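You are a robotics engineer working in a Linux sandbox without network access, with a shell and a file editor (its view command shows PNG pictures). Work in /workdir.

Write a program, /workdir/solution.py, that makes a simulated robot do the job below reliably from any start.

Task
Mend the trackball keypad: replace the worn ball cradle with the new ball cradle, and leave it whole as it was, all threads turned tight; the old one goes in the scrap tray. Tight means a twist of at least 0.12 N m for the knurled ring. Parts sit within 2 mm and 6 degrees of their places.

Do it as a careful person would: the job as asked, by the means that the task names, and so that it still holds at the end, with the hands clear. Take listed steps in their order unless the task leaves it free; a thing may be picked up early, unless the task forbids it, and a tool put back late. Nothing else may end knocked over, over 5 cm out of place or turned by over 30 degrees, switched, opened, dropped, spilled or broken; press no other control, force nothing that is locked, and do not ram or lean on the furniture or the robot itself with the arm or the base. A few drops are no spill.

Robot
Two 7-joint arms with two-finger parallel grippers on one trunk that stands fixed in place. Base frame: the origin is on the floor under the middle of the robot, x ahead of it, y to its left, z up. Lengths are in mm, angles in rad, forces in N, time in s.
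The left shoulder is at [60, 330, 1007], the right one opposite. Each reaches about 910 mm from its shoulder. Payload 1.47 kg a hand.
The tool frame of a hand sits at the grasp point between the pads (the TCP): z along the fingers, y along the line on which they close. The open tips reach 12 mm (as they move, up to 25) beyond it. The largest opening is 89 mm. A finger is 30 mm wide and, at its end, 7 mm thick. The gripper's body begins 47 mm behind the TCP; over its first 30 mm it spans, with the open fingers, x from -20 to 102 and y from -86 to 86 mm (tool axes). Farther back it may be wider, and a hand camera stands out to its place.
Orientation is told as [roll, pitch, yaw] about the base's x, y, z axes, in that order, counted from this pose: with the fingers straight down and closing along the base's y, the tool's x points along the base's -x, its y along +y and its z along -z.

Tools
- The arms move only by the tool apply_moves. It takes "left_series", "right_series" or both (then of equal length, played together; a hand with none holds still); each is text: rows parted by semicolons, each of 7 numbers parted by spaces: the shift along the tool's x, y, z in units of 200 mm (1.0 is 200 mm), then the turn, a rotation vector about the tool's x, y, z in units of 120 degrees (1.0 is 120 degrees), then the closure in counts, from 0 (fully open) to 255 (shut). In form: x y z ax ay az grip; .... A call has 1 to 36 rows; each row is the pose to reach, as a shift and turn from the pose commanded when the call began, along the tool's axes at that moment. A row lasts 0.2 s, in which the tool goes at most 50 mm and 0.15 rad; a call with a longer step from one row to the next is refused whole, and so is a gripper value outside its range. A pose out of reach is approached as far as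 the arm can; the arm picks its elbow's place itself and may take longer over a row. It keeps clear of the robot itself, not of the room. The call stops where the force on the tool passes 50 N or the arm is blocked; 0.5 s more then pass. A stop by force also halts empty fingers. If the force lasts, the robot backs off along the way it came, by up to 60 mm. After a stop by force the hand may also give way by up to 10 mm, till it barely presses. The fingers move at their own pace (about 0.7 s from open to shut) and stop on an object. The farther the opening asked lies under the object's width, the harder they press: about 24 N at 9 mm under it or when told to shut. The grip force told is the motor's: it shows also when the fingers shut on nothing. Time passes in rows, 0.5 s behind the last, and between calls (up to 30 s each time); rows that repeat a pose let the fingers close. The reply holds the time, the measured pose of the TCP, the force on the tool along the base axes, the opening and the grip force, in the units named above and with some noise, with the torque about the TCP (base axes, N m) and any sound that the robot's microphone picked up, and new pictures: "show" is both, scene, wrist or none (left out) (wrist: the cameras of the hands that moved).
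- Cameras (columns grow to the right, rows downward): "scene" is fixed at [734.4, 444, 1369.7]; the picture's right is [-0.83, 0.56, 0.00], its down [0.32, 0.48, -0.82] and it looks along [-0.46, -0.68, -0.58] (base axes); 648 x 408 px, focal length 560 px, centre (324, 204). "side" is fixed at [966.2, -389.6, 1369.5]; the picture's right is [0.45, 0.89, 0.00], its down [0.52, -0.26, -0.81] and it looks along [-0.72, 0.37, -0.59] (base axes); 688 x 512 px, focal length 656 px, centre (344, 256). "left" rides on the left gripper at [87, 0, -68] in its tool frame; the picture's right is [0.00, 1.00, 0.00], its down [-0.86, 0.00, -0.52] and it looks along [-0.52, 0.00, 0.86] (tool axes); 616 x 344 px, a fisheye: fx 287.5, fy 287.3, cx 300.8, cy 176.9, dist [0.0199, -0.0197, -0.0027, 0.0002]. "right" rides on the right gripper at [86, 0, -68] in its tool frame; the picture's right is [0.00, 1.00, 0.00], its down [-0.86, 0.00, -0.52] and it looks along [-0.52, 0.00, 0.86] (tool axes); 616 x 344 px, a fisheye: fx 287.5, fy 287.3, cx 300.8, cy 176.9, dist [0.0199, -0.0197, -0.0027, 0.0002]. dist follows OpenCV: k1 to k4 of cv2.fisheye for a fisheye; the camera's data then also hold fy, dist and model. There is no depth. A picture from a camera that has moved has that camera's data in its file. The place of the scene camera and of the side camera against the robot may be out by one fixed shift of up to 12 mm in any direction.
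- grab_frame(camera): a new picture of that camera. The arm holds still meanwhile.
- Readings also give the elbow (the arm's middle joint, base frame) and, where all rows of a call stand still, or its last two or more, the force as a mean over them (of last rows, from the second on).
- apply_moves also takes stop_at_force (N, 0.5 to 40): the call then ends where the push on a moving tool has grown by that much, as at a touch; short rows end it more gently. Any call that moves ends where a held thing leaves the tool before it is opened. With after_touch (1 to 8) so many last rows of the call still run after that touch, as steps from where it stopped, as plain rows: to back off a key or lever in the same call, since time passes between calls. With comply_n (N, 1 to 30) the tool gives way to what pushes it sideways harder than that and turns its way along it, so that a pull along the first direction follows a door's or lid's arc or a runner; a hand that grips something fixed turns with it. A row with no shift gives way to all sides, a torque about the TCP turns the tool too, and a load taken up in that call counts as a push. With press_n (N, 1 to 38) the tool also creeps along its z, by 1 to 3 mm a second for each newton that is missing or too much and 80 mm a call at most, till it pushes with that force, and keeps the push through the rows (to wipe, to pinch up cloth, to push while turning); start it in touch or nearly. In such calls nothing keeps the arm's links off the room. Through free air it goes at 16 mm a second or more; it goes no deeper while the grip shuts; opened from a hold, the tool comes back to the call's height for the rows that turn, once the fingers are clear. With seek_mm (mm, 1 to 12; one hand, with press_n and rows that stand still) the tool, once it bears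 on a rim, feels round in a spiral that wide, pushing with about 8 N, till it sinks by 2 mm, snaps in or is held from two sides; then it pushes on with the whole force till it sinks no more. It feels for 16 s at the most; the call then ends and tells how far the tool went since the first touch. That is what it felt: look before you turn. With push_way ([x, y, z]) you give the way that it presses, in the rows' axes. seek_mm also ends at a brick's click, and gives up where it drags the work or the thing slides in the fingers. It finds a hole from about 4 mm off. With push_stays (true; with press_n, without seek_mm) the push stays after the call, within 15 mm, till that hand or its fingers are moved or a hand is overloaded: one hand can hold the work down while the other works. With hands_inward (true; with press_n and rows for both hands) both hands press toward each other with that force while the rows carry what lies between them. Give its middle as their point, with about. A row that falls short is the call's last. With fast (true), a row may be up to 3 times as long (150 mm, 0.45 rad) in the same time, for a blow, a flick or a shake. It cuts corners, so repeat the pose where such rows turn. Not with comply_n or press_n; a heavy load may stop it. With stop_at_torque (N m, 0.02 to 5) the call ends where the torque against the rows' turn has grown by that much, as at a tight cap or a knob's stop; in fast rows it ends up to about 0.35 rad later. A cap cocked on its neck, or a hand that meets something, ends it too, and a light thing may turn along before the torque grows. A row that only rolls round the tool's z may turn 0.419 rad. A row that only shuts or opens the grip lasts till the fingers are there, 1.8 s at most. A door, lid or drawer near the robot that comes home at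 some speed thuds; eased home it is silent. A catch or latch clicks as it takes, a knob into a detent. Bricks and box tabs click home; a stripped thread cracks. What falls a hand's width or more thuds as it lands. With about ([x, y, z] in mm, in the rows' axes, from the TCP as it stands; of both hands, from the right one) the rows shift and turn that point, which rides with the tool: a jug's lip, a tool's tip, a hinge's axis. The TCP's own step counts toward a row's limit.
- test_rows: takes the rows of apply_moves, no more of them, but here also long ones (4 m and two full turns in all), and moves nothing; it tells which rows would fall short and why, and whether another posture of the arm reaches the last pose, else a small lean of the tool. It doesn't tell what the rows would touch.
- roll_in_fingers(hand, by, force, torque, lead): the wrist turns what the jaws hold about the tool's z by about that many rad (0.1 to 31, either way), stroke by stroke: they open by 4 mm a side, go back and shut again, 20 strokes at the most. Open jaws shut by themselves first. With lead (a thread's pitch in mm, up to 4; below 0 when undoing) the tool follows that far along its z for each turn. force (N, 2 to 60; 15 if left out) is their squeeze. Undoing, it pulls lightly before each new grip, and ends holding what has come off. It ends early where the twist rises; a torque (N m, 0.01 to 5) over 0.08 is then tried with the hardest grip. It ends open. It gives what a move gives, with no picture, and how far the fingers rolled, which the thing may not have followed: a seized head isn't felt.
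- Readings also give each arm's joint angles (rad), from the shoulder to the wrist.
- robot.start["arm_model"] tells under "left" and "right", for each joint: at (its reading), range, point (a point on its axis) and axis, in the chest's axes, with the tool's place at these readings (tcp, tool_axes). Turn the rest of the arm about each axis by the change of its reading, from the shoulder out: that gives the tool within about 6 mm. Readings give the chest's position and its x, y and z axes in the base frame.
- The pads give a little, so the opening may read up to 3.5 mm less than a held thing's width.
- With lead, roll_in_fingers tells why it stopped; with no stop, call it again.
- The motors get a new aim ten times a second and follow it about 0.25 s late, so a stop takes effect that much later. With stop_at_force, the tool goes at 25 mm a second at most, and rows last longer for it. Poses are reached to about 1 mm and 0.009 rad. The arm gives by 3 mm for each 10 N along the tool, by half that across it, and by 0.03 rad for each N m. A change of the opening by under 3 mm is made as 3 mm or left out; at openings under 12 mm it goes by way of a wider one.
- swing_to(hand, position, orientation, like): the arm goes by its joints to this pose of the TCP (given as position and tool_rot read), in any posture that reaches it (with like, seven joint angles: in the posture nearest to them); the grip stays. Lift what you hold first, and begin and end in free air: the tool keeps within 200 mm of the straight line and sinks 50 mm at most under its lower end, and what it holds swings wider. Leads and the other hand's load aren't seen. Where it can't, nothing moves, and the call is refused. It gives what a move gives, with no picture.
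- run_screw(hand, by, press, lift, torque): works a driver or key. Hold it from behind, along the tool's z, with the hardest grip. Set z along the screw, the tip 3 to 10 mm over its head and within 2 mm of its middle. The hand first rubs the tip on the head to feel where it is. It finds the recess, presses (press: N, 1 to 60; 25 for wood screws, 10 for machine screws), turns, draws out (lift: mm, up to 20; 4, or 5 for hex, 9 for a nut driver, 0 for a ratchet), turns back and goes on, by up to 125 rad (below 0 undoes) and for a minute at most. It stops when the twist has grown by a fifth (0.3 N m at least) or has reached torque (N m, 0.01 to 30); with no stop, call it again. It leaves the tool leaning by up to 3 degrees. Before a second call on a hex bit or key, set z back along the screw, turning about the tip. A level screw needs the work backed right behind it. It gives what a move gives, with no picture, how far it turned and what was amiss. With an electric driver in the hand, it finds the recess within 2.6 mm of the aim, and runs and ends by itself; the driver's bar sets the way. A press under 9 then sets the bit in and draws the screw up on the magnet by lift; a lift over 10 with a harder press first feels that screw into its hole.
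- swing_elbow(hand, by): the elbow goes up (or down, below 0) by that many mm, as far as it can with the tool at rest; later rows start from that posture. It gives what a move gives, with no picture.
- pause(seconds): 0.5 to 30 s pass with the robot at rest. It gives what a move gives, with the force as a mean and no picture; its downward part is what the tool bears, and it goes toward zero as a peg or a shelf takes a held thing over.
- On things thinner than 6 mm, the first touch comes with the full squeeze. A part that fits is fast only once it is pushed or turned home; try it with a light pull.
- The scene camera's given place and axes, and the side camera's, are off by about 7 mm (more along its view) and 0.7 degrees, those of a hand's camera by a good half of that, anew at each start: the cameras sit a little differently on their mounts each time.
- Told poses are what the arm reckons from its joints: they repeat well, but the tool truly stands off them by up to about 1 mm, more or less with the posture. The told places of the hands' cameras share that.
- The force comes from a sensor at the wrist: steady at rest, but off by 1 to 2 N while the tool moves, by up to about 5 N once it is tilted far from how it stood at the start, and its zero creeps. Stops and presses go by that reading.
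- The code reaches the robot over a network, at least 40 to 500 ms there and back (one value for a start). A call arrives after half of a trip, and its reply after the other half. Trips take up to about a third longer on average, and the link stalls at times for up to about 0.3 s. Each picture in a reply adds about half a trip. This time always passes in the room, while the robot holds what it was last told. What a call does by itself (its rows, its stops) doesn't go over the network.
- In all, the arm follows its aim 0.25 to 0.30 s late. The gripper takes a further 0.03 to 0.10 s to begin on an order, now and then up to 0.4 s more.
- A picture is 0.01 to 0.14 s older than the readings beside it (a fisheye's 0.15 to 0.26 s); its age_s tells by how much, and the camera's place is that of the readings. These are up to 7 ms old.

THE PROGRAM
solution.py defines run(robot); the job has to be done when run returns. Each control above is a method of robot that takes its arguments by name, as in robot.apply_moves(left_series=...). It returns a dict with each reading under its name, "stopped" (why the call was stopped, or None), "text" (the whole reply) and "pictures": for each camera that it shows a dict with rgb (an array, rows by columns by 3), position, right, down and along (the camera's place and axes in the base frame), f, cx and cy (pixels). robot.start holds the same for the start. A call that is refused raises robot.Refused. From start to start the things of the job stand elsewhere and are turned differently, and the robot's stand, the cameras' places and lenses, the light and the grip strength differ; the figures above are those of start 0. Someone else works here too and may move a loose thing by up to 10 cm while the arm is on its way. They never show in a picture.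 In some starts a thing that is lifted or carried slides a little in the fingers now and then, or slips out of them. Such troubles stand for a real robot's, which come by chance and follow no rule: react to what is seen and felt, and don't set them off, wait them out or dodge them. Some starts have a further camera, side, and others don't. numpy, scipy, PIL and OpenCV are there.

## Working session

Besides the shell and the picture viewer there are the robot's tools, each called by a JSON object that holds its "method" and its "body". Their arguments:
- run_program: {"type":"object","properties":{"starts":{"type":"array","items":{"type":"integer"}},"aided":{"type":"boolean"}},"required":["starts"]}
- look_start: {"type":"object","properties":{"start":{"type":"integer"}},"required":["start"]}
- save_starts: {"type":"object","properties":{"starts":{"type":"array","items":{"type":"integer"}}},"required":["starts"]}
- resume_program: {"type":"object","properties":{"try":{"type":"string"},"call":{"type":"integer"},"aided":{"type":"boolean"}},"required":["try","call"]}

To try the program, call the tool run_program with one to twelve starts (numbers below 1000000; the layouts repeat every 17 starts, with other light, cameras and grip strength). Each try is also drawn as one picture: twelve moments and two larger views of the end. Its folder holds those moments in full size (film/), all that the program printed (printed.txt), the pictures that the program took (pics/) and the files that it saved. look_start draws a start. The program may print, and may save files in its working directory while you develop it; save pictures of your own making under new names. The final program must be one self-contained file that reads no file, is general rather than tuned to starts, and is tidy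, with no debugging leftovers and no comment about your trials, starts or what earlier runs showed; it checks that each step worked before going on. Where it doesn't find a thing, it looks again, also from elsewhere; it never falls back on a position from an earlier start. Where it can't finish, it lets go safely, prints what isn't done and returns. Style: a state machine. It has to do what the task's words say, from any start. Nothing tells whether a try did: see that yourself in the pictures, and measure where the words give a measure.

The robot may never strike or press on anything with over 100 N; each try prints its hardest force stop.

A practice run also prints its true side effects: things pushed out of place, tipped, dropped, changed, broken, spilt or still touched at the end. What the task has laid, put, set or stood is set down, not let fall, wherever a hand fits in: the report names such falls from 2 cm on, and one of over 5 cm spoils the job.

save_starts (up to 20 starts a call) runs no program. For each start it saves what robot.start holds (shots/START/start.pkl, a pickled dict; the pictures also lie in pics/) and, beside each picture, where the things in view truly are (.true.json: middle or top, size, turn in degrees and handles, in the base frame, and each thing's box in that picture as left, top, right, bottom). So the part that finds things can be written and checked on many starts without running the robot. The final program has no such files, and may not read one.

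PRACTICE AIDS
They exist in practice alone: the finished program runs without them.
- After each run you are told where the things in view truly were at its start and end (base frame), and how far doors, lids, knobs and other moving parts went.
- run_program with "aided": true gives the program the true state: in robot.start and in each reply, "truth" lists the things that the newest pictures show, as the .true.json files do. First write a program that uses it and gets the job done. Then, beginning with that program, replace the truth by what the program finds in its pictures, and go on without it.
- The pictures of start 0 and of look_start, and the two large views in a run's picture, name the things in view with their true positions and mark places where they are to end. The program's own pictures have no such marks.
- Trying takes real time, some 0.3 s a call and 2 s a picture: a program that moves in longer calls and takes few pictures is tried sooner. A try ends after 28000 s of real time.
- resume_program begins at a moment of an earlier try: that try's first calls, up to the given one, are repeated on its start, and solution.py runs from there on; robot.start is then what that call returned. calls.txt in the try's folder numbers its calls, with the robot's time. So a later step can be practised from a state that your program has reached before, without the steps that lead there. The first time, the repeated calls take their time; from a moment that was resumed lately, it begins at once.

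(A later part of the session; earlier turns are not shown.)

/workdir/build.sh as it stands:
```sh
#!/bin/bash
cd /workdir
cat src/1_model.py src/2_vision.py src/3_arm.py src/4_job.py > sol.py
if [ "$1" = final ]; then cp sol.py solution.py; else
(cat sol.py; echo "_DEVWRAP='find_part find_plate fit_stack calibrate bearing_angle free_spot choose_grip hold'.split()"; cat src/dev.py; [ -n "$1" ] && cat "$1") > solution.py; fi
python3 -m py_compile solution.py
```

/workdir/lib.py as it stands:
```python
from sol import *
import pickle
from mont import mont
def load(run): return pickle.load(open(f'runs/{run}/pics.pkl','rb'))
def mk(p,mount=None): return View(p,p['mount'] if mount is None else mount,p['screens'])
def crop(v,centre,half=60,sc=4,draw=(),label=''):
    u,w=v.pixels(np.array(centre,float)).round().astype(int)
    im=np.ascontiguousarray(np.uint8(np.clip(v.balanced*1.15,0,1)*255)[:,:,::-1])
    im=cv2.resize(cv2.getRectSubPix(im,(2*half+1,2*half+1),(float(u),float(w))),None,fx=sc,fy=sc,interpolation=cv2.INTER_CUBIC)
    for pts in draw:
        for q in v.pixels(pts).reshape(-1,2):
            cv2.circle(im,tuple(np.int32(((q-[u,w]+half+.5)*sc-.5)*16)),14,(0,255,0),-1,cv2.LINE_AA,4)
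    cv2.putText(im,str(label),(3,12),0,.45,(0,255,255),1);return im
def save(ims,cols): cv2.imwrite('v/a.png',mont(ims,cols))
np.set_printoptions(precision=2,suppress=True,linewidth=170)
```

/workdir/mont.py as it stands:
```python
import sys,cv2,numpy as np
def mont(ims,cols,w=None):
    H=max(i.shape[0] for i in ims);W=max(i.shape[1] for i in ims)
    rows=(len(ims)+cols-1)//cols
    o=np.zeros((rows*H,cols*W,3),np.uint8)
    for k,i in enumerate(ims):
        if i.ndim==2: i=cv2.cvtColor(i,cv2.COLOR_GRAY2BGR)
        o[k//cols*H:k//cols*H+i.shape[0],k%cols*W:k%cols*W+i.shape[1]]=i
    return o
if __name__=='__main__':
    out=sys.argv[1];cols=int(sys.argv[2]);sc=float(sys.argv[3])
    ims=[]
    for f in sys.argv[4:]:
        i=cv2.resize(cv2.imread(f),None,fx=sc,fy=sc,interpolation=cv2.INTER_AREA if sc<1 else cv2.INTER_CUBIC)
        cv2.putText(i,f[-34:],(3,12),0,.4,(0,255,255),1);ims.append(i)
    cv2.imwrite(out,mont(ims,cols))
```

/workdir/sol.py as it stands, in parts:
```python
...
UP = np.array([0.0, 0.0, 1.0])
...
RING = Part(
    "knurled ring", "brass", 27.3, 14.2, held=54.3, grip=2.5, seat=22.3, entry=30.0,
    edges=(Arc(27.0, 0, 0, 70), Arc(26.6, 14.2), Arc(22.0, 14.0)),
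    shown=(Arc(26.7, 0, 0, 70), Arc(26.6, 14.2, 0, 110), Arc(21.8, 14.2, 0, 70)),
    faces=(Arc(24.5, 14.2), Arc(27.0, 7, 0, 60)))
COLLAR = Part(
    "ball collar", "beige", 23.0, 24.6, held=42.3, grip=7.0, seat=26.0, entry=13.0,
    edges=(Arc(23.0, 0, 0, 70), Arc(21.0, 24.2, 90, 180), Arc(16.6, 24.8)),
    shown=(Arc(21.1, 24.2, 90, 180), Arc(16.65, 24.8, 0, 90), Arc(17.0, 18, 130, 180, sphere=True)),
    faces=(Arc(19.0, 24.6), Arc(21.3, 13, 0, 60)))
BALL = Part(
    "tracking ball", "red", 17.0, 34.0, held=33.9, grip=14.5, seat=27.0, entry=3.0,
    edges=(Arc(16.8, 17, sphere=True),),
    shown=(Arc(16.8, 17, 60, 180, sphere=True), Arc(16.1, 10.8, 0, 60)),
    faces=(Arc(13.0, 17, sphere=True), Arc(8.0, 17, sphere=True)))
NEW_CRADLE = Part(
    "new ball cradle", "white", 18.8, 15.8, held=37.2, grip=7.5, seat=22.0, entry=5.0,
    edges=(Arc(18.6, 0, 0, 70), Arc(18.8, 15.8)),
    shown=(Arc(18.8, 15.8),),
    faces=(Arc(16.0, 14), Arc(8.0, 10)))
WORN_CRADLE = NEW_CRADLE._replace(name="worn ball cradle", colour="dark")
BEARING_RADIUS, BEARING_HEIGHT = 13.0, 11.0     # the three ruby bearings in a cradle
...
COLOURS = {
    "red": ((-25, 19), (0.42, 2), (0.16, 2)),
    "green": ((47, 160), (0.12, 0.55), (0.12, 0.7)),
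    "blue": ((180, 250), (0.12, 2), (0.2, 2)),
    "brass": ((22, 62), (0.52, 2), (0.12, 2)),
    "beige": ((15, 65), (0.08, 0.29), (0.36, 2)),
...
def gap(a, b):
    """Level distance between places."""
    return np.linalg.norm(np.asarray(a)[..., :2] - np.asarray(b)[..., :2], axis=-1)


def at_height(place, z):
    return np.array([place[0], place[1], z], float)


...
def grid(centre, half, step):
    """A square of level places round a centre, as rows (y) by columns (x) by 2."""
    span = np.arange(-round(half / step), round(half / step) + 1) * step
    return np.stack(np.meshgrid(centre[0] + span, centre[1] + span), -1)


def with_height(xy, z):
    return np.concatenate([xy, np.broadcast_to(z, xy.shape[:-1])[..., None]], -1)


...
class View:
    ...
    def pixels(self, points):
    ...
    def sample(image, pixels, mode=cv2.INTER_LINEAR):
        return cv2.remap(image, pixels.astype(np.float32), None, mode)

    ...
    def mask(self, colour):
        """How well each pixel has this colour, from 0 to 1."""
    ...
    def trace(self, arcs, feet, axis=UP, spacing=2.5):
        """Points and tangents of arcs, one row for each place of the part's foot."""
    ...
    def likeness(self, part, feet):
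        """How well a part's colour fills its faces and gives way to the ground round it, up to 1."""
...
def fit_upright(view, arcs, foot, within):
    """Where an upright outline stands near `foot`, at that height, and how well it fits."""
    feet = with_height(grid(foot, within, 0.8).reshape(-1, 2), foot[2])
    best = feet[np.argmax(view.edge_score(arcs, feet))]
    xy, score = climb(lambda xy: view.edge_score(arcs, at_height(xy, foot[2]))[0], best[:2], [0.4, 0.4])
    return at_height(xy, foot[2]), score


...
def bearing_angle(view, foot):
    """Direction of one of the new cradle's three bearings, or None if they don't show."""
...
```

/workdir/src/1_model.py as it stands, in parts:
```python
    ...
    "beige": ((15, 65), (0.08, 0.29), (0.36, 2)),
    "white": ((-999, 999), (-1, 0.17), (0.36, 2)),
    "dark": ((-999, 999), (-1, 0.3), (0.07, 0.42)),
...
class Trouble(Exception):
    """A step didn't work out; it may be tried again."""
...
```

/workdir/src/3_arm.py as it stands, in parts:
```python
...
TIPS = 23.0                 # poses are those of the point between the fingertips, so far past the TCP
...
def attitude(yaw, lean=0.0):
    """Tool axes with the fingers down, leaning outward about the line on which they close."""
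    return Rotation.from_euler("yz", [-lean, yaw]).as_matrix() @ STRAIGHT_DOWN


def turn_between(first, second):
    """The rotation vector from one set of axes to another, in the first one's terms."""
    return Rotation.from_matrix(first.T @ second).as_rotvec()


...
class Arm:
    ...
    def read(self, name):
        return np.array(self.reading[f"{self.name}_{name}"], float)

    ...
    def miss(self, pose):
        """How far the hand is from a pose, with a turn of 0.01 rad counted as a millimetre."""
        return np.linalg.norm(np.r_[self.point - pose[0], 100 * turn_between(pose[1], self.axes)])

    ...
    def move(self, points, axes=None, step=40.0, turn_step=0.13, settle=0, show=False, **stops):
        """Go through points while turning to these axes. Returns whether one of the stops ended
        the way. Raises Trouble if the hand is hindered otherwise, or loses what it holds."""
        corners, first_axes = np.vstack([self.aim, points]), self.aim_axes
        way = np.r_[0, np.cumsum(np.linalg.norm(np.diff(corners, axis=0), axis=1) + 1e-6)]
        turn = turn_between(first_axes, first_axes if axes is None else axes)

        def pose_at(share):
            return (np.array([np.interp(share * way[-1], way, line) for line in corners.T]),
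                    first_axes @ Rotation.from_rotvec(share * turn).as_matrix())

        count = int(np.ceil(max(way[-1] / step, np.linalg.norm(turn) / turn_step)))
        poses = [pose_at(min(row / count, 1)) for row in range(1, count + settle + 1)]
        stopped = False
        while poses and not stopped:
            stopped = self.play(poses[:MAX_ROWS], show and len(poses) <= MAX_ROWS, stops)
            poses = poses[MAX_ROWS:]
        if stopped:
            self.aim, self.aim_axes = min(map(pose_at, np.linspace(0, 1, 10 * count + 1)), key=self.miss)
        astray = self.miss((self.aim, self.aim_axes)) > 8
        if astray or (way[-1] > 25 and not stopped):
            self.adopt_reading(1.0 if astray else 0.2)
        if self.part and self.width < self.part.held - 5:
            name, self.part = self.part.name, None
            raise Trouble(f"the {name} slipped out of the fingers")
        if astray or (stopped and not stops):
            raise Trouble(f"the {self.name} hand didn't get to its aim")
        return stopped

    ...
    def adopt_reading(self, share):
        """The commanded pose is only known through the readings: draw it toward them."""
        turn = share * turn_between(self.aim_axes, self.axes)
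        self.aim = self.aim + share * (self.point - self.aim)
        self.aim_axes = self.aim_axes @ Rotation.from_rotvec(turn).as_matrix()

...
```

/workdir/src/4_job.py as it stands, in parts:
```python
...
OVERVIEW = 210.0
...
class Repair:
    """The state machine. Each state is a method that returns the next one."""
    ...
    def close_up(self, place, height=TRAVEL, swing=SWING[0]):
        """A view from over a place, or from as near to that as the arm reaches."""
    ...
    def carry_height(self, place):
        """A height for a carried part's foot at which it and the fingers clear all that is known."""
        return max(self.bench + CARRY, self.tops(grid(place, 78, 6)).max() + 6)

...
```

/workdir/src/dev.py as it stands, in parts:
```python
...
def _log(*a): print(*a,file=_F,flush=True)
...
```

```bash
cd /workdir && cat > t21.py <<'P'
# true vs false scores of loose parts over dev runs: t21.py PARTNAME SATLIMIT runs..
from lib import *
import sys,glob,sol
name={'new':'ball cradle','worn':'worn ball cradle','ring':'knurled ring','collar':'ball collar','ball':'tracking ball'}[sys.argv[1]]
part={'new':NEW_CRADLE,'worn':WORN_CRADLE,'ring':RING,'collar':COLLAR,'ball':BALL}[sys.argv[1]]
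if sys.argv[2]!='-': sol.COLOURS[part.colour]=eval(sys.argv[2])
T=[];F=[]
for d in sorted(sum([glob.glob('runs/'+r+'*') for r in sys.argv[3:]],[])):
    for i,p in enumerate(load(d[5:])):
        if p['part'] or not p['mount'].any() and p['point'][2]<960: continue
        v=mk(p);t=p['truth'].get(name);c=np.array(t[0]) if t else np.zeros(3);z=c[2]-part.height/2
        loose=t and z<808 and t[2]<5; high=p['point'][2]>960; tag=f"{d[5:]}:{i}{'H' if high else ''}"
        if loose and (high or gap(c,p['point'])<15):
            f,s=fit_upright(v,part.edges,at_height(c,800 if z<802 else 804),10 if high else 4)
            if v.sample(v.clear,v.pixels(f[None,None]+10*UP))[0,0]>.5 and gap(c,v.eye)<330: T.append((round(float(v.likeness(part,f)[0]),2),round(float(s),2),tag))
        if not high and i%3: continue
        places=grid(v.eye+[130,0,0],200 if high else 130,4.).reshape(-1,2);feet=with_height(places,800.)
        feet=feet[(gap(feet,c)>(30 if loose else 75))]
        tinted=cv2.dilate(v.mask(part.colour)*v.clear,np.ones((9,9),np.uint8))
        feet=feet[v.sample(tinted,v.pixels(v.trace(part.faces[:1],feet,spacing=30)[0])).mean(-1)>.6][:30000]
        if not len(feet): continue
        sc=v.likeness(part,feet);f,s=fit_upright(v,part.edges,feet[np.argmax(sc)],5)
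        near=min((gap(f,x[0]),k) for k,x in p['truth'].items())
        F.append((round(float(v.likeness(part,f)[0]),2),round(float(s),2),tag,near[1][-6:] if near[0]<45 else f[:2].astype(int).tolist(),bearing_angle(v,f) is not None))
print(len(T),'TRUE worst tint',sorted(T)[:5],'\n  worst sharp',sorted(T,key=lambda x:x[1])[:4],'\nFALSE',sorted(F,key=lambda x:-min(x[0]/.55,x[1]/1.45))[:7])
P
(python3 t21.py new - 013 014 015 > v/o1.txt &  python3 t21.py new '((-999,999),(-1,0.25),(0.33,2))' 013 014 015 > v/o2.txt; wait); cat v/o1.txt v/o2.txt
```

```text
232 TRUE worst tint [(0.35, 1.59, '015_start11:37'), (0.38, 1.59, '015_start11:39'), (0.39, 1.61, '015_start11:57'), (0.4, 1.65, '015_start11:31'), (0.41, 1.67, '015_start11:45')] 
  worst sharp [(0.99, 1.3, '013_start1:2H'), (0.97, 1.31, '013_start1:1H'), (0.98, 1.38, '013_start1:19H'), (0.98, 1.39, '013_start1:15H')] 
FALSE [(1.0, 1.76, '014_start6:0H', 'cradle', False), (0.56, 1.5, '013_start14:27', 'keypad', False), (0.55, 1.44, '013_start3:1H', [794, -247], False), (0.57, 1.44, '013_start9:3H', [641, -141], True), (0.64, 1.43, '013_start14:131H', [792, -195], False), (0.55, 1.43, '013_start3:9H', [795, -245], False), (0.55, 1.42, '013_start14:56H', [792, -196], False)]
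232 TRUE worst tint [(0.67, 1.59, '015_start11:27'), (0.67, 1.59, '015_start11:37'), (0.67, 1.67, '015_start11:45'), (0.68, 1.59, '015_start11:39'), (0.68, 1.61, '015_start11:85')] 
  worst sharp [(0.99, 1.3, '013_start1:2H'), (0.97, 1.31, '013_start1:1H'), (0.98, 1.38, '013_start1:19H'), (0.98, 1.39, '013_start1:15H')] 
FALSE [(0.65, 1.64, '013_start14:69H', 'keypad', False), (0.68, 1.63, '013_start14:58H', 'keypad', False), (0.62, 1.61, '013_start14:80H', 'keypad', False), (0.62, 1.61, '013_start15:29H', [627, 177], False), (0.6, 1.58, '014_start7:2H', 'keypad', False), (0.66, 1.56, '013_start14:119H', [853, 270], False), (0.61, 1.56, '014_start2:1H', 'keypad', False)]
```

```bash
cd /workdir && (for p in ring collar; do echo $p; python3 t21.py $p - 013 014 015; done > v/o1.txt & for p in ball worn; do echo $p; python3 t21.py $p - 013 014 015; done > v/o2.txt; wait); cat v/o1.txt v/o2.txt | sed 's/, False//g; s/, True//g; s/_start/s/g'
cat > t22.py <<'P'
from lib import *
import glob
R=[]
for d in sorted(glob.glob('runs/01[345]*')):
    for i,p in enumerate(load(d[5:])):
        t=p['truth'].get('ball cradle')
        if p['part'] or not t or t[0][2]>812: continue
        v=mk(p);c=np.array(t[0]);high=p['point'][2]>960
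        if not(high or gap(c,p['point'])<15): continue
        f,s=fit_upright(v,NEW_CRADLE.edges,at_height(c,800),10 if high else 4)
        if not(v.sample(v.clear,v.pixels(f[None,None]+10*UP))[0,0]>.5 and gap(c,v.eye)<330): continue
        angles = np.linspace(0, 2 * np.pi, 120, endpoint=False)
        circle = np.c_[np.cos(angles), np.sin(angles), 0 * angles]
        rings = f + BEARING_HEIGHT * UP + (BEARING_RADIUS + np.arange(-3, 3.1))[:, None, None] * circle
        rgb = v.sample(v.balanced, v.pixels(rings))
        red = ((rgb[..., 0] - rgb[..., 1]) / (rgb[..., 0] + rgb[..., 1] + 1e-6)).max(0)
        k=np.argmax(red.reshape(3,40).sum(0)); pk=np.sort([red[(k+40*j+np.arange(-3,4))%120].max() for j in range(3)])
        R.append((round(float(pk[1]-np.median(red)),2),round(float(np.median(red)),2),pk.round(2).tolist(),d[5:],i,high,int(gap(c,v.eye))))
R.sort(); print(len(R)); [print(r) for r in R[:14]]; print(R[len(R)//2])
P
python3 t22.py
```

```text
ring
96 TRUE worst tint [(0.19, 1.33, '013s15:29H'), (0.62, 1.45, '013s15:27H'), (0.79, 1.63, '014s6:27H'), (0.79, 1.64, '014s6:35H'), (0.8, 1.7, '015s11:17H')] 
  worst sharp [(0.19, 1.33, '013s15:29H'), (0.62, 1.45, '013s15:27H'), (0.98, 1.46, '015s12:16'), (0.94, 1.47, '015s12:48')] 
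FALSE [(0.86, 1.68, '013s6:24H', 'd ring'), (0.26, 1.15, '015s12:27', 'd ring'), (0.2, 1.14, '013s14:62H', [680, -397]), (0.2, 1.14, '013s14:106H', [679, -396]), (0.2, 1.15, '013s14:117H', [679, -396]), (0.19, 1.14, '013s14:84H', [679, -394]), (0.19, 1.14, '013s14:95H', [681, -393])]
collar
77 TRUE worst tint [(0.55, 1.88, '013s15:27H'), (0.56, 2.24, '013s15:28H'), (0.59, 1.98, '015s11:20'), (0.64, 1.92, '014s10:38'), (0.64, 1.92, '014s10:40')] 
  worst sharp [(0.83, 1.8, '014s8:38'), (1.0, 1.81, '014s6:29H'), (1.0, 1.81, '014s6:37H'), (0.82, 1.81, '014s8:36')] 
FALSE [(0.62, 1.62, '013s6:0H', 'keypad'), (0.67, 1.6, '014s6:0H', 'keypad'), (0.64, 1.58, '013s1:0H', 'keypad'), (0.6, 1.58, '015s13:0H', 'keypad'), (0.59, 1.61, '013s14:103H', [693, 137]), (0.67, 1.55, '015s11:36H', 'keypad'), (0.68, 1.55, '015s11:40H', 'keypad')]
ball
87 TRUE worst tint [(0.84, 2.24, '014s6:37H'), (0.85, 2.24, '014s6:29H'), (0.85, 2.38, '015s11:96H'), (0.86, 2.38, '015s11:54H'), (0.86, 2.38, '015s11:82H')] 
  worst sharp [(0.92, 1.52, '013s15:27H'), (0.91, 2.13, '015s12:23'), (0.92, 2.13, '015s12:34'), (0.92, 2.14, '015s12:32')] 
FALSE [(0.85, 2.16, '015s11:51', 'g ball'), (0.86, 2.16, '015s11:75', 'g ball'), (0.91, 2.15, '015s11:33', 'g ball'), (0.53, 1.49, '013s3:0H', 'p tray'), (0.5, 1.65, '013s14:72H', 'p tray'), (0.5, 1.39, '014s10:1H', 'p tray'), (0.5, 1.35, '014s6:36H', 'p tray')]
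worn
91 TRUE worst tint [(0.62, 1.66, '015s16:40'), (0.63, 1.67, '015s16:41'), (0.74, 2.01, '013s14:52H'), (0.75, 1.36, '013s14:99H'), (0.75, 2.03, '013s14:94H')] 
  worst sharp [(0.79, 1.32, '013s14:121H'), (0.75, 1.36, '013s14:99H'), (0.79, 1.37, '013s14:110H'), (0.78, 1.39, '013s14:132H')] 
FALSE [(0.66, 1.59, '014s6:42', 'collar'), (0.6, 1.62, '014s6:45', 'collar'), (0.66, 1.46, '013s15:27H', [941, -180]), (0.55, 1.47, '013s1:3H', [762, 120]), (0.55, 1.59, '013s3:8H', [853, 142]), (0.67, 1.43, '013s14:56H', [925, -210]), (1.0, 1.43, '015s11:63', [641, -78])]
232
(0.01, 0.02, [0.019999999552965164, 0.019999999552965164, 0.18000000715255737], '013_start3', 8, np.True_, 307)
(0.01, 0.03, [0.029999999329447746, 0.03999999910593033, 0.07999999821186066], '015_start13', 0, np.True_, 325)
(0.02, 0.02, [0.029999999329447746, 0.03999999910593033, 0.07000000029802322], '014_start6', 36, np.True_, 290)
(0.03, 0.02, [0.03999999910593033, 0.05000000074505806, 0.05000000074505806], '014_start6', 0, np.True_, 288)
(0.03, 0.02, [0.05000000074505806, 0.05000000074505806, 0.07000000029802322], '014_start6', 28, np.True_, 290)
(0.03, 0.02, [0.05999999865889549, 0.05999999865889549, 0.11999999731779099], '015_start13', 3, np.True_, 210)
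(0.03, 0.03, [0.029999999329447746, 0.05999999865889549, 0.11999999731779099], '013_start14', 0, np.True_, 305)
(0.04, 0.02, [0.029999999329447746, 0.05999999865889549, 0.05999999865889549], '013_start6', 0, np.True_, 288)
(0.04, 0.02, [0.029999999329447746, 0.05999999865889549, 0.33000001311302185], '013_start3', 9, np.True_, 293)
(0.04, 0.02, [0.05000000074505806, 0.05999999865889549, 0.11999999731779099], '013_start6', 1, np.True_, 248)
(0.04, 0.02, [0.05000000074505806, 0.05999999865889549, 0.12999999523162842], '014_start6', 12, np.True_, 218)
(0.04, 0.02, [0.05999999865889549, 0.05999999865889549, 0.10999999940395355], '014_start8', 0, np.True_, 197)
(0.04, 0.02, [0.05999999865889549, 0.07000000029802322, 0.11999999731779099], '013_start6', 2, np.True_, 248)
(0.04, 0.03, [0.029999999329447746, 0.07999999821186066, 0.14000000059604645], '015_start12', 0, np.True_, 185)
(0.12, 0.03, [0.09000000357627869, 0.14000000059604645, 0.23999999463558197], '015_start11', 78, np.True_, 158)
```

```bash
cd /workdir && grep -B6 -A8 'left the tool' runs/013_start14/log.txt | sed 's/^ *//; s/, /,/g' | cut -c1-200; python3 - <<'P'
s=open('/workdir/src/1_model.py').read()
s=s.replace('"white": ((-999, 999), (-1, 0.17), (0.36, 2)),','"white": ((-999, 999), (-1, 0.24), (0.34, 2)),')
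open('/workdir/src/1_model.py','w').write(s)
s=open('/workdir/src/3_arm.py').read()
old=s[s.index("        astray = self.miss("):s.index("        if astray or (stopped and not stops):")]
new='''        astray = self.miss((self.aim, self.aim_axes)) > 8
        lost = self.part and (self.width < self.part.held - 5 or "left the tool" in str(self.reading["stopped"]))
        if astray or lost or (way[-1] > 25 and not stopped):
            self.adopt_reading(1.0 if astray or lost else 0.2)
        if lost:
            name, self.part = self.part.name, None
            raise Trouble(f"the {name} slipped out of the fingers")
'''
s=s.replace(old,new)
open('/workdir/src/3_arm.py','w').write(s)
P
cat > ex/drop.py <<'P'

# fault injection (dev): let go of the part at a random row of a carry
_rng=None; _dropped=set()
_carry=Repair.carry
def _carry2(self,target):
    global _rng
    if _rng is None: _rng=np.random.default_rng([_SEED,int(abs(self.robot.start['right_position'][0])*10)])
    key=(self.arm.part.name,getattr(self.steps[0][1],'name',self.steps[0][1]))
    if key in _dropped or not _WANT(*key): return _carry(self,target)
    _dropped.add(key)
    arm=self.arm; start,axes=arm.foot,attitude(self.place_yaw,self.lean)
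    arm.move(arm.aim + max(self.carry_height(start) - start[2], 0) * UP, step=5)
    line=np.linspace(start,target,int(gap(start,target)/10)+2)
    feet=np.array([at_height(p,self.carry_height(p)) for p in line])
    k=_AT(len(feet))
    a0=arm.aim_axes; ax=lambda s:a0@Rotation.from_rotvec(s*turn_between(a0,axes)).as_matrix()
    poses=[(f-ax(i/len(feet))@arm.foot_in_hand,ax(i/len(feet))) for i,f in enumerate(feet)]
    o=arm.aim-TIPS*a0[:,2]; rows=[]
    for i,(p,a) in enumerate(poses[:k+2][-36:]+[poses[:k+2][-1]]*2):
        w=arm.opening if i<k-1 else arm.part.held+4
        rows.append(' '.join('%.5f'%x for x in (*((p-TIPS*a[:,2]-o)@a0/200),*(turn_between(a0,a)/np.radians(120))))+' %d'%round(255*(1-w/89)))
    arm.reading=self.robot.apply_moves(**{arm.name+'_series':';'.join(rows[:36])},show='wrist')
    arm.adopt_reading(1.0); part=arm.part; arm.part=None; arm.opening=part.held+4
    arm.move(arm.aim,settle=2,show=True)
    t=_T[part.name.replace('new ','')]
    print('DROP',part.name,'at',k,'of',len(feet),'from',np.round(feet[min(k,len(feet)-1)]).tolist(),'->',t,'neck gap',round(gap(t[0],self.neck)))
    _log('DROP',part.name,t)
    if t[2]>4 and _ENDAT:
        arm.opening=85
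        for h in (OVERVIEW,110,80):
            for sw in (0.25,0.9,1.55): self.close_up(np.array(t[0])+[-5,5,0],h,sw)
        raise SystemExit
    raise Trouble('dropped')
Repair.carry=_carry2
_run0=_run
def _run(robot):
    try: _run0(robot)
    except SystemExit: pass
_SEED=1;_ENDAT=True
_WANT=lambda p,g: p!='tracking ball'
_AT=lambda n:int(_rng.integers(1,n))
P
./build.sh ex/drop.py
```

```text
TRUE knurled ring [586.0,69.0,875.0] -6.0 0
# 218 r [583.2,68.9,893.0] [-0.005,-0.052,0.401] F [0.2,0.2,-0.5] Tz -0.02 w 54.5  
TRUE ball cradle [686.0,7.0,830.0] -87.0 0
TRUE tracking ball [686.0,7.0,844.0] -86.0 1
TRUE ball collar [686.0,7.0,838.0] -84.0 0
TRUE knurled ring [635.0,35.0,818.0] -13.0 27
# 219 r [665.8,18.2,892.3] [0.005,-0.052,0.272] F [0.2,0.1,0.3] Tz -0.02 w 44.4 stopped in row 9: the held thing left the tool; the commanded pose is now the measured one 
!! TROUBLE the knurled ring slipped out of the fingers call 219
== recover knurled ring right call 219 t 431.9
# 220 r [665.9,18.1,898.7] [0.003,-0.051,0.274] F [0.2,0.2,-0.1] Tz -0.02 w 44.4  
== fetch knurled ring right call 220 t 432.9
TRUE ball collar [686.0,7.0,838.0] -83.0 0
# 221 r [666.8,18.7,873.3] [0.007,0.004,0.272] F [0.3,0.2,0.0] Tz -0.01 w 65.5  
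pic 48
find_part knurled ring [666.92,18.63,799.71] 130 support -> None
```

{"method": "run_program", "body": {"starts": [13,16,11,2], "aided": true}}

```text
start 13: the program ran to its end; ended at 356 s after 174 calls; force stops 0; side effects: none; picture: runs/018_start13/film.png
truly, at the start (base frame, mm): trackball keypad middle [580.0, -59.0, 814.0], turned -89.0 degrees; ball cradle middle [603.0, -215.0, 808.0], turned -175.0 degrees; tracking ball middle [570.0, -120.0, 844.0], turned -89.0 degrees; ball collar middle [570.0, -120.0, 838.0], turned -89.0 degrees; knurled ring middle [570.0, -120.0, 825.0], turned -89.0 degrees; scrap tray inside top [585.0, 105.0, 804.0], turned -90.0 degrees; dummy spring middle [585.0, -445.0, 814.0], turned -90.0 degrees; scrap tray middle [585.0, 105.0, 809.0], turned -90.0 degrees; giant switch housing middle [585.0, -525.0, 812.0], turned -87.0 degrees; parts dish middle [680.0, -245.0, 809.0], turned -90.0 degrees; electric screwdriver middle [645.0, 207.0, 808.0], turned -10.0 degrees; contact leaf middle [685.0, -481.0, 819.0], turned -90.0 degrees; slotted holder middle [685.0, -505.0, 806.0], turned -90.0 degrees; light module middle [685.0, -531.0, 819.0], turned -90.0 degrees
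truly, at the end (base frame, mm): 
truly, parts that move: switch opener lever turns from 60 (shut) to 0 (open) degrees: 60 at the start, 60 to 60 on the way, 60 at the end
DROP knurled ring at 5 of 18 from [565.0, -167.0, 867.0] -> ([569.0, -119.0, 873.0], 107.0, 0) neck gap 0
set_down: dropped
fetch: the knurled ring isn't where it was seen
fetch: the knurled ring isn't where it was seen
fetch: the knurled ring isn't where it was seen
fetch: the knurled ring isn't where it was seen
fetch: the knurled ring isn't where it was seen
fetch: the knurled ring isn't where it was seen
fetch: the knurled ring isn't where it was seen
Not done: the knurled ring to a free spot on the bench.
Not done: the ball collar to a free spot on the bench.
Not done: the tracking ball to parts dish.
Not done: the worn ball cradle to scrap tray.
Not done: the new ball cradle to the keypad's neck.
Not done: the tracking ball to the keypad's neck.
Not done: the ball collar to the keypad's neck.
Not done: the knurled ring to the keypad's neck.
Not done: tightening the ring.

start 16: the program ran to its end; ended at 215 s after 90 calls; force stops 0; side effects: none; picture: runs/018_start16/film.png
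truly, at the start (base frame, mm): trackball keypad middle [495.0, -31.0, 814.0], turned -95.0 degrees; ball cradle middle [443.0, -173.0, 808.0], turned -43.0 degrees; tracking ball middle [478.0, -90.0, 844.0], turned -95.0 degrees; ball collar middle [478.0, -90.0, 838.0], turned -95.0 degrees; knurled ring middle [478.0, -90.0, 825.0], turned -95.0 degrees; scrap tray inside top [485.0, 155.0, 804.0], turned -90.0 degrees; scrap tray middle [485.0, 155.0, 809.0], turned -90.0 degrees; electric screwdriver middle [545.0, 257.0, 808.0], turned -10.0 degrees; parts dish middle [580.0, -195.0, 809.0], turned -90.0 degrees; dummy spring middle [485.0, -395.0, 814.0], turned -90.0 degrees; switch opener lever middle [751.0, -40.0, 1016.0], turned to 60.0 degrees (shut 60.0, open 0.0); water jug middle [550.0, 440.0, 884.0], turned 90.0 degrees; contact leaf middle [585.0, -431.0, 819.0], turned -90.0 degrees; giant switch housing middle [485.0, -475.0, 812.0], turned -87.0 degrees; rechargeable battery middle [770.0, 134.0, 811.0], turned -90.0 degrees; rechargeable battery middle [772.0, 170.0, 811.0], turned -91.0 degrees
truly, at the end (base frame, mm): trackball keypad middle [495.0, -31.0, 814.0], turned -95.0 degrees; ball cradle middle [428.0, -183.0, 808.0], turned -54.0 degrees; tracking ball middle [479.0, -90.0, 844.0], turned -95.0 degrees; ball collar middle [479.0, -90.0, 838.0], turned -95.0 degrees; knurled ring middle [484.0, -150.0, 815.0], turned 95.0 degrees; scrap tray inside top [485.0, 155.0, 804.0], turned -90.0 degrees; parts dish middle [580.0, -195.0, 809.0], turned -90.0 degrees; dummy spring middle [485.0, -395.0, 814.0], turned -90.0 degrees; keyboard switch middle [720.0, -259.0, 812.0], turned -84.0 degrees; keyboard switch middle [721.0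, -295.0, 812.0], turned -89.0 degrees; switch opener lever middle [751.0, -40.0, 1016.0], turned to 60.0 degrees (shut 60.0, open 0.0); scrap tray middle [485.0, 155.0, 809.0], turned -90.0 degrees; keyboard switch middle [718.0, -330.0, 812.0], turned -98.0 degrees; contact leaf middle [585.0, -431.0, 819.0], turned -90.0 degrees; switch tray middle [720.0, -330.0, 810.0], turned -90.0 degrees; switch opener middle [760.0, -40.0, 866.0], turned -90.0 degrees
truly, parts that move: switch opener lever turns from 60 (shut) to 0 (open) degrees: 60 at the start, 60 to 60 on the way, 60 at the end
DROP knurled ring at 8 of 17 from [483.0, -169.0, 867.0] -> ([484.0, -150.0, 815.0], 95.0, 19) neck gap 61

start 11: the program ran to its end; ended at 212 s after 86 calls; force stops 0; side effects: none; picture: runs/018_start11/film.png
truly, at the start (base frame, mm): trackball keypad middle [610.0, -31.0, 814.0], turned -67.0 degrees; ball cradle middle [510.0, -223.0, 808.0], turned 147.0 degrees; tracking ball middle [622.0, -91.0, 844.0], turned -67.0 degrees; ball collar middle [622.0, -91.0, 838.0], turned -67.0 degrees; knurled ring middle [622.0, -91.0, 825.0], turned -67.0 degrees; scrap tray inside top [535.0, 155.0, 804.0], turned -90.0 degrees; scrap tray middle [535.0, 155.0, 809.0], turned -90.0 degrees; dummy spring middle [535.0, -395.0, 814.0], turned -90.0 degrees; parts dish middle [630.0, -195.0, 809.0], turned -90.0 degrees; electric screwdriver middle [595.0, 257.0, 808.0], turned -10.0 degrees; giant switch housing middle [535.0, -475.0, 812.0], turned -87.0 degrees; contact leaf middle [635.0, -431.0, 819.0], turned -90.0 degrees; slotted holder middle [635.0, -455.0, 806.0], turned -90.0 degrees; light module middle [635.0, -481.0, 819.0],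 turned -90.0 degrees; water jug middle [600.0, 440.0, 884.0], turned 90.0 degrees; keyboard switch middle [770.0, -259.0, 812.0], turned -84.0 degrees
truly, at the end (base frame, mm): trackball keypad middle [610.0, -31.0, 814.0], turned -67.0 degrees; ball cradle middle [510.0, -223.0, 808.0], turned 147.0 degrees; tracking ball middle [623.0, -91.0, 844.0], turned -67.0 degrees; ball collar middle [624.0, -90.0, 839.0], turned -67.0 degrees; knurled ring middle [580.0, -108.0, 822.0], turned 64.0 degrees; scrap tray inside top [535.0, 155.0, 804.0], turned -90.0 degrees; parts dish middle [630.0, -195.0, 809.0], turned -90.0 degrees; switch opener lever middle [801.0, -40.0, 1016.0], turned to 60.0 degrees (shut 60.0, open 0.0); switch opener middle [810.0, -40.0, 866.0], turned -90.0 degrees; keyboard switch middle [770.0, -259.0, 812.0], turned -84.0 degrees; scrap tray middle [535.0, 155.0, 809.0], turned -90.0 degrees; keyboard switch middle [771.0, -295.0, 812.0], turned -89.0 degrees; dummy spring middle [535.0, -395.0, 814.0], turned -90.0 degrees; keyboard switch middle [768.0, -330.0, 812.0], turned -98.0 degrees; switch tray middle [770.0, -330.0, 810.0], turned -90.0 degrees; keyboard switch middle [768.0, -366.0, 812.0], turned -92.0 degrees
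truly, parts that move: switch opener lever turns from 60 (shut) to 0 (open) degrees: 60 at the start, 60 to 60 on the way, 60 at the end
DROP knurled ring at 6 of 11 from [568.0, -116.0, 867.0] -> ([580.0, -108.0, 822.0], 64.0, 38) neck gap 45

start 2: the program ran to its end; ended at 210 s after 90 calls; force stops 0; side effects: none; picture: runs/018_start2/film.png
truly, at the start (base frame, mm): trackball keypad middle [515.0, 32.0, 814.0], turned -107.0 degrees; ball cradle middle [415.0, -167.0, 808.0], turned 87.0 degrees; tracking ball middle [486.0, -22.0, 844.0], turned -107.0 degrees; ball collar middle [486.0, -22.0, 838.0], turned -107.0 degrees; knurled ring middle [486.0, -22.0, 825.0], turned -107.0 degrees; scrap tray inside top [435.0, 205.0, 804.0], turned -90.0 degrees; scrap tray middle [435.0, 205.0, 809.0], turned -90.0 degrees; electric screwdriver middle [495.0, 307.0, 808.0], turned -10.0 degrees; switch opener lever middle [701.0, 10.0, 1016.0], turned to 60.0 degrees (shut 60.0, open 0.0); parts dish middle [530.0, -145.0, 809.0], turned -90.0 degrees; dummy spring middle [435.0, -345.0, 814.0], turned -90.0 degrees; contact leaf middle [535.0, -381.0, 819.0], turned -90.0 degrees; water jug middle [500.0, 490.0, 884.0], turned 90.0 degrees; giant switch housing middle [435.0, -425.0, 812.0], turned -87.0 degrees; keyboard switch middle [670.0, -209.0, 812.0], turned -84.0 degrees
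truly, at the end (base frame, mm): trackball keypad middle [514.0, 32.0, 814.0], turned -107.0 degrees; ball cradle middle [415.0, -167.0, 808.0], turned 87.0 degrees; tracking ball middle [486.0, -22.0, 844.0], turned -108.0 degrees; ball collar middle [486.0, -22.0, 838.0], turned -107.0 degrees; knurled ring middle [480.0, -26.0, 846.0], turned 95.0 degrees; scrap tray inside top [435.0, 205.0, 804.0], turned -90.0 degrees; parts dish middle [530.0, -145.0, 809.0], turned -90.0 degrees; scrap tray middle [435.0, 205.0, 809.0], turned -90.0 degrees; switch opener lever middle [701.0, 10.0, 1016.0], turned to 60.0 degrees (shut 60.0, open 0.0); switch opener middle [710.0, 10.0, 866.0], turned -90.0 degrees; keyboard switch middle [670.0, -209.0, 812.0], turned -84.0 degrees; keyboard switch middle [671.0, -245.0, 812.0], turned -89.0 degrees; water jug middle [500.0, 490.0, 884.0], turned 90.0 degrees; rechargeable battery middle [720.0, 184.0, 811.0], turned -90.0 degrees; keyboard switch middle [668.0, -280.0, 812.0], turned -98.0 degrees; dummy spring middle [435.0, -345.0, 814.0], turned -90.0 degrees
truly, parts that move: switch opener lever turns from 60 (shut) to 0 (open) degrees: 60 at the start, 60 to 60 on the way, 60 at the end
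DROP knurled ring at 3 of 12 from [464.0, -40.0, 867.0] -> ([480.0, -26.0, 846.0], 95.0, 36) neck gap 6
```

```bash
cd /workdir && python3 -c "
import json,glob
d=json.load(open(glob.glob('shots/0/pics/*right.true.json')[0]));print([x for x in (d if isinstance(d,list) else d['things']) if 'ring' in x['name'] and 'kn' in x['name']])"
cat > t23.py <<'P'
from lib import *
import sys
ims=[]
for r in ('018_start16','018_start11','018_start2'):
    P=load(r)
    for p in (P[-9],P[-3],P[-2],P[-1]):
        ims.append(crop(mk(p),p['truth']['knurled ring'][0],85,2,label=r[4:]))
P=load('018_start13')
for p in P[13:17]: ims.append(crop(mk(p),[565,-150,815],85,2,label='13'))
save(ims,4)
P
python3 t23.py
```

```text
[{'name': 'knurled ring', 'centre': [468.0, -185.0, 825.0], 'size': [55.0, 55.0, 14.0], 'yaw': -102.0, 'tilt': 0, 'foot_top_z': [818.0, 832.0], 'box': [361, 150, 401, 187]}]
```

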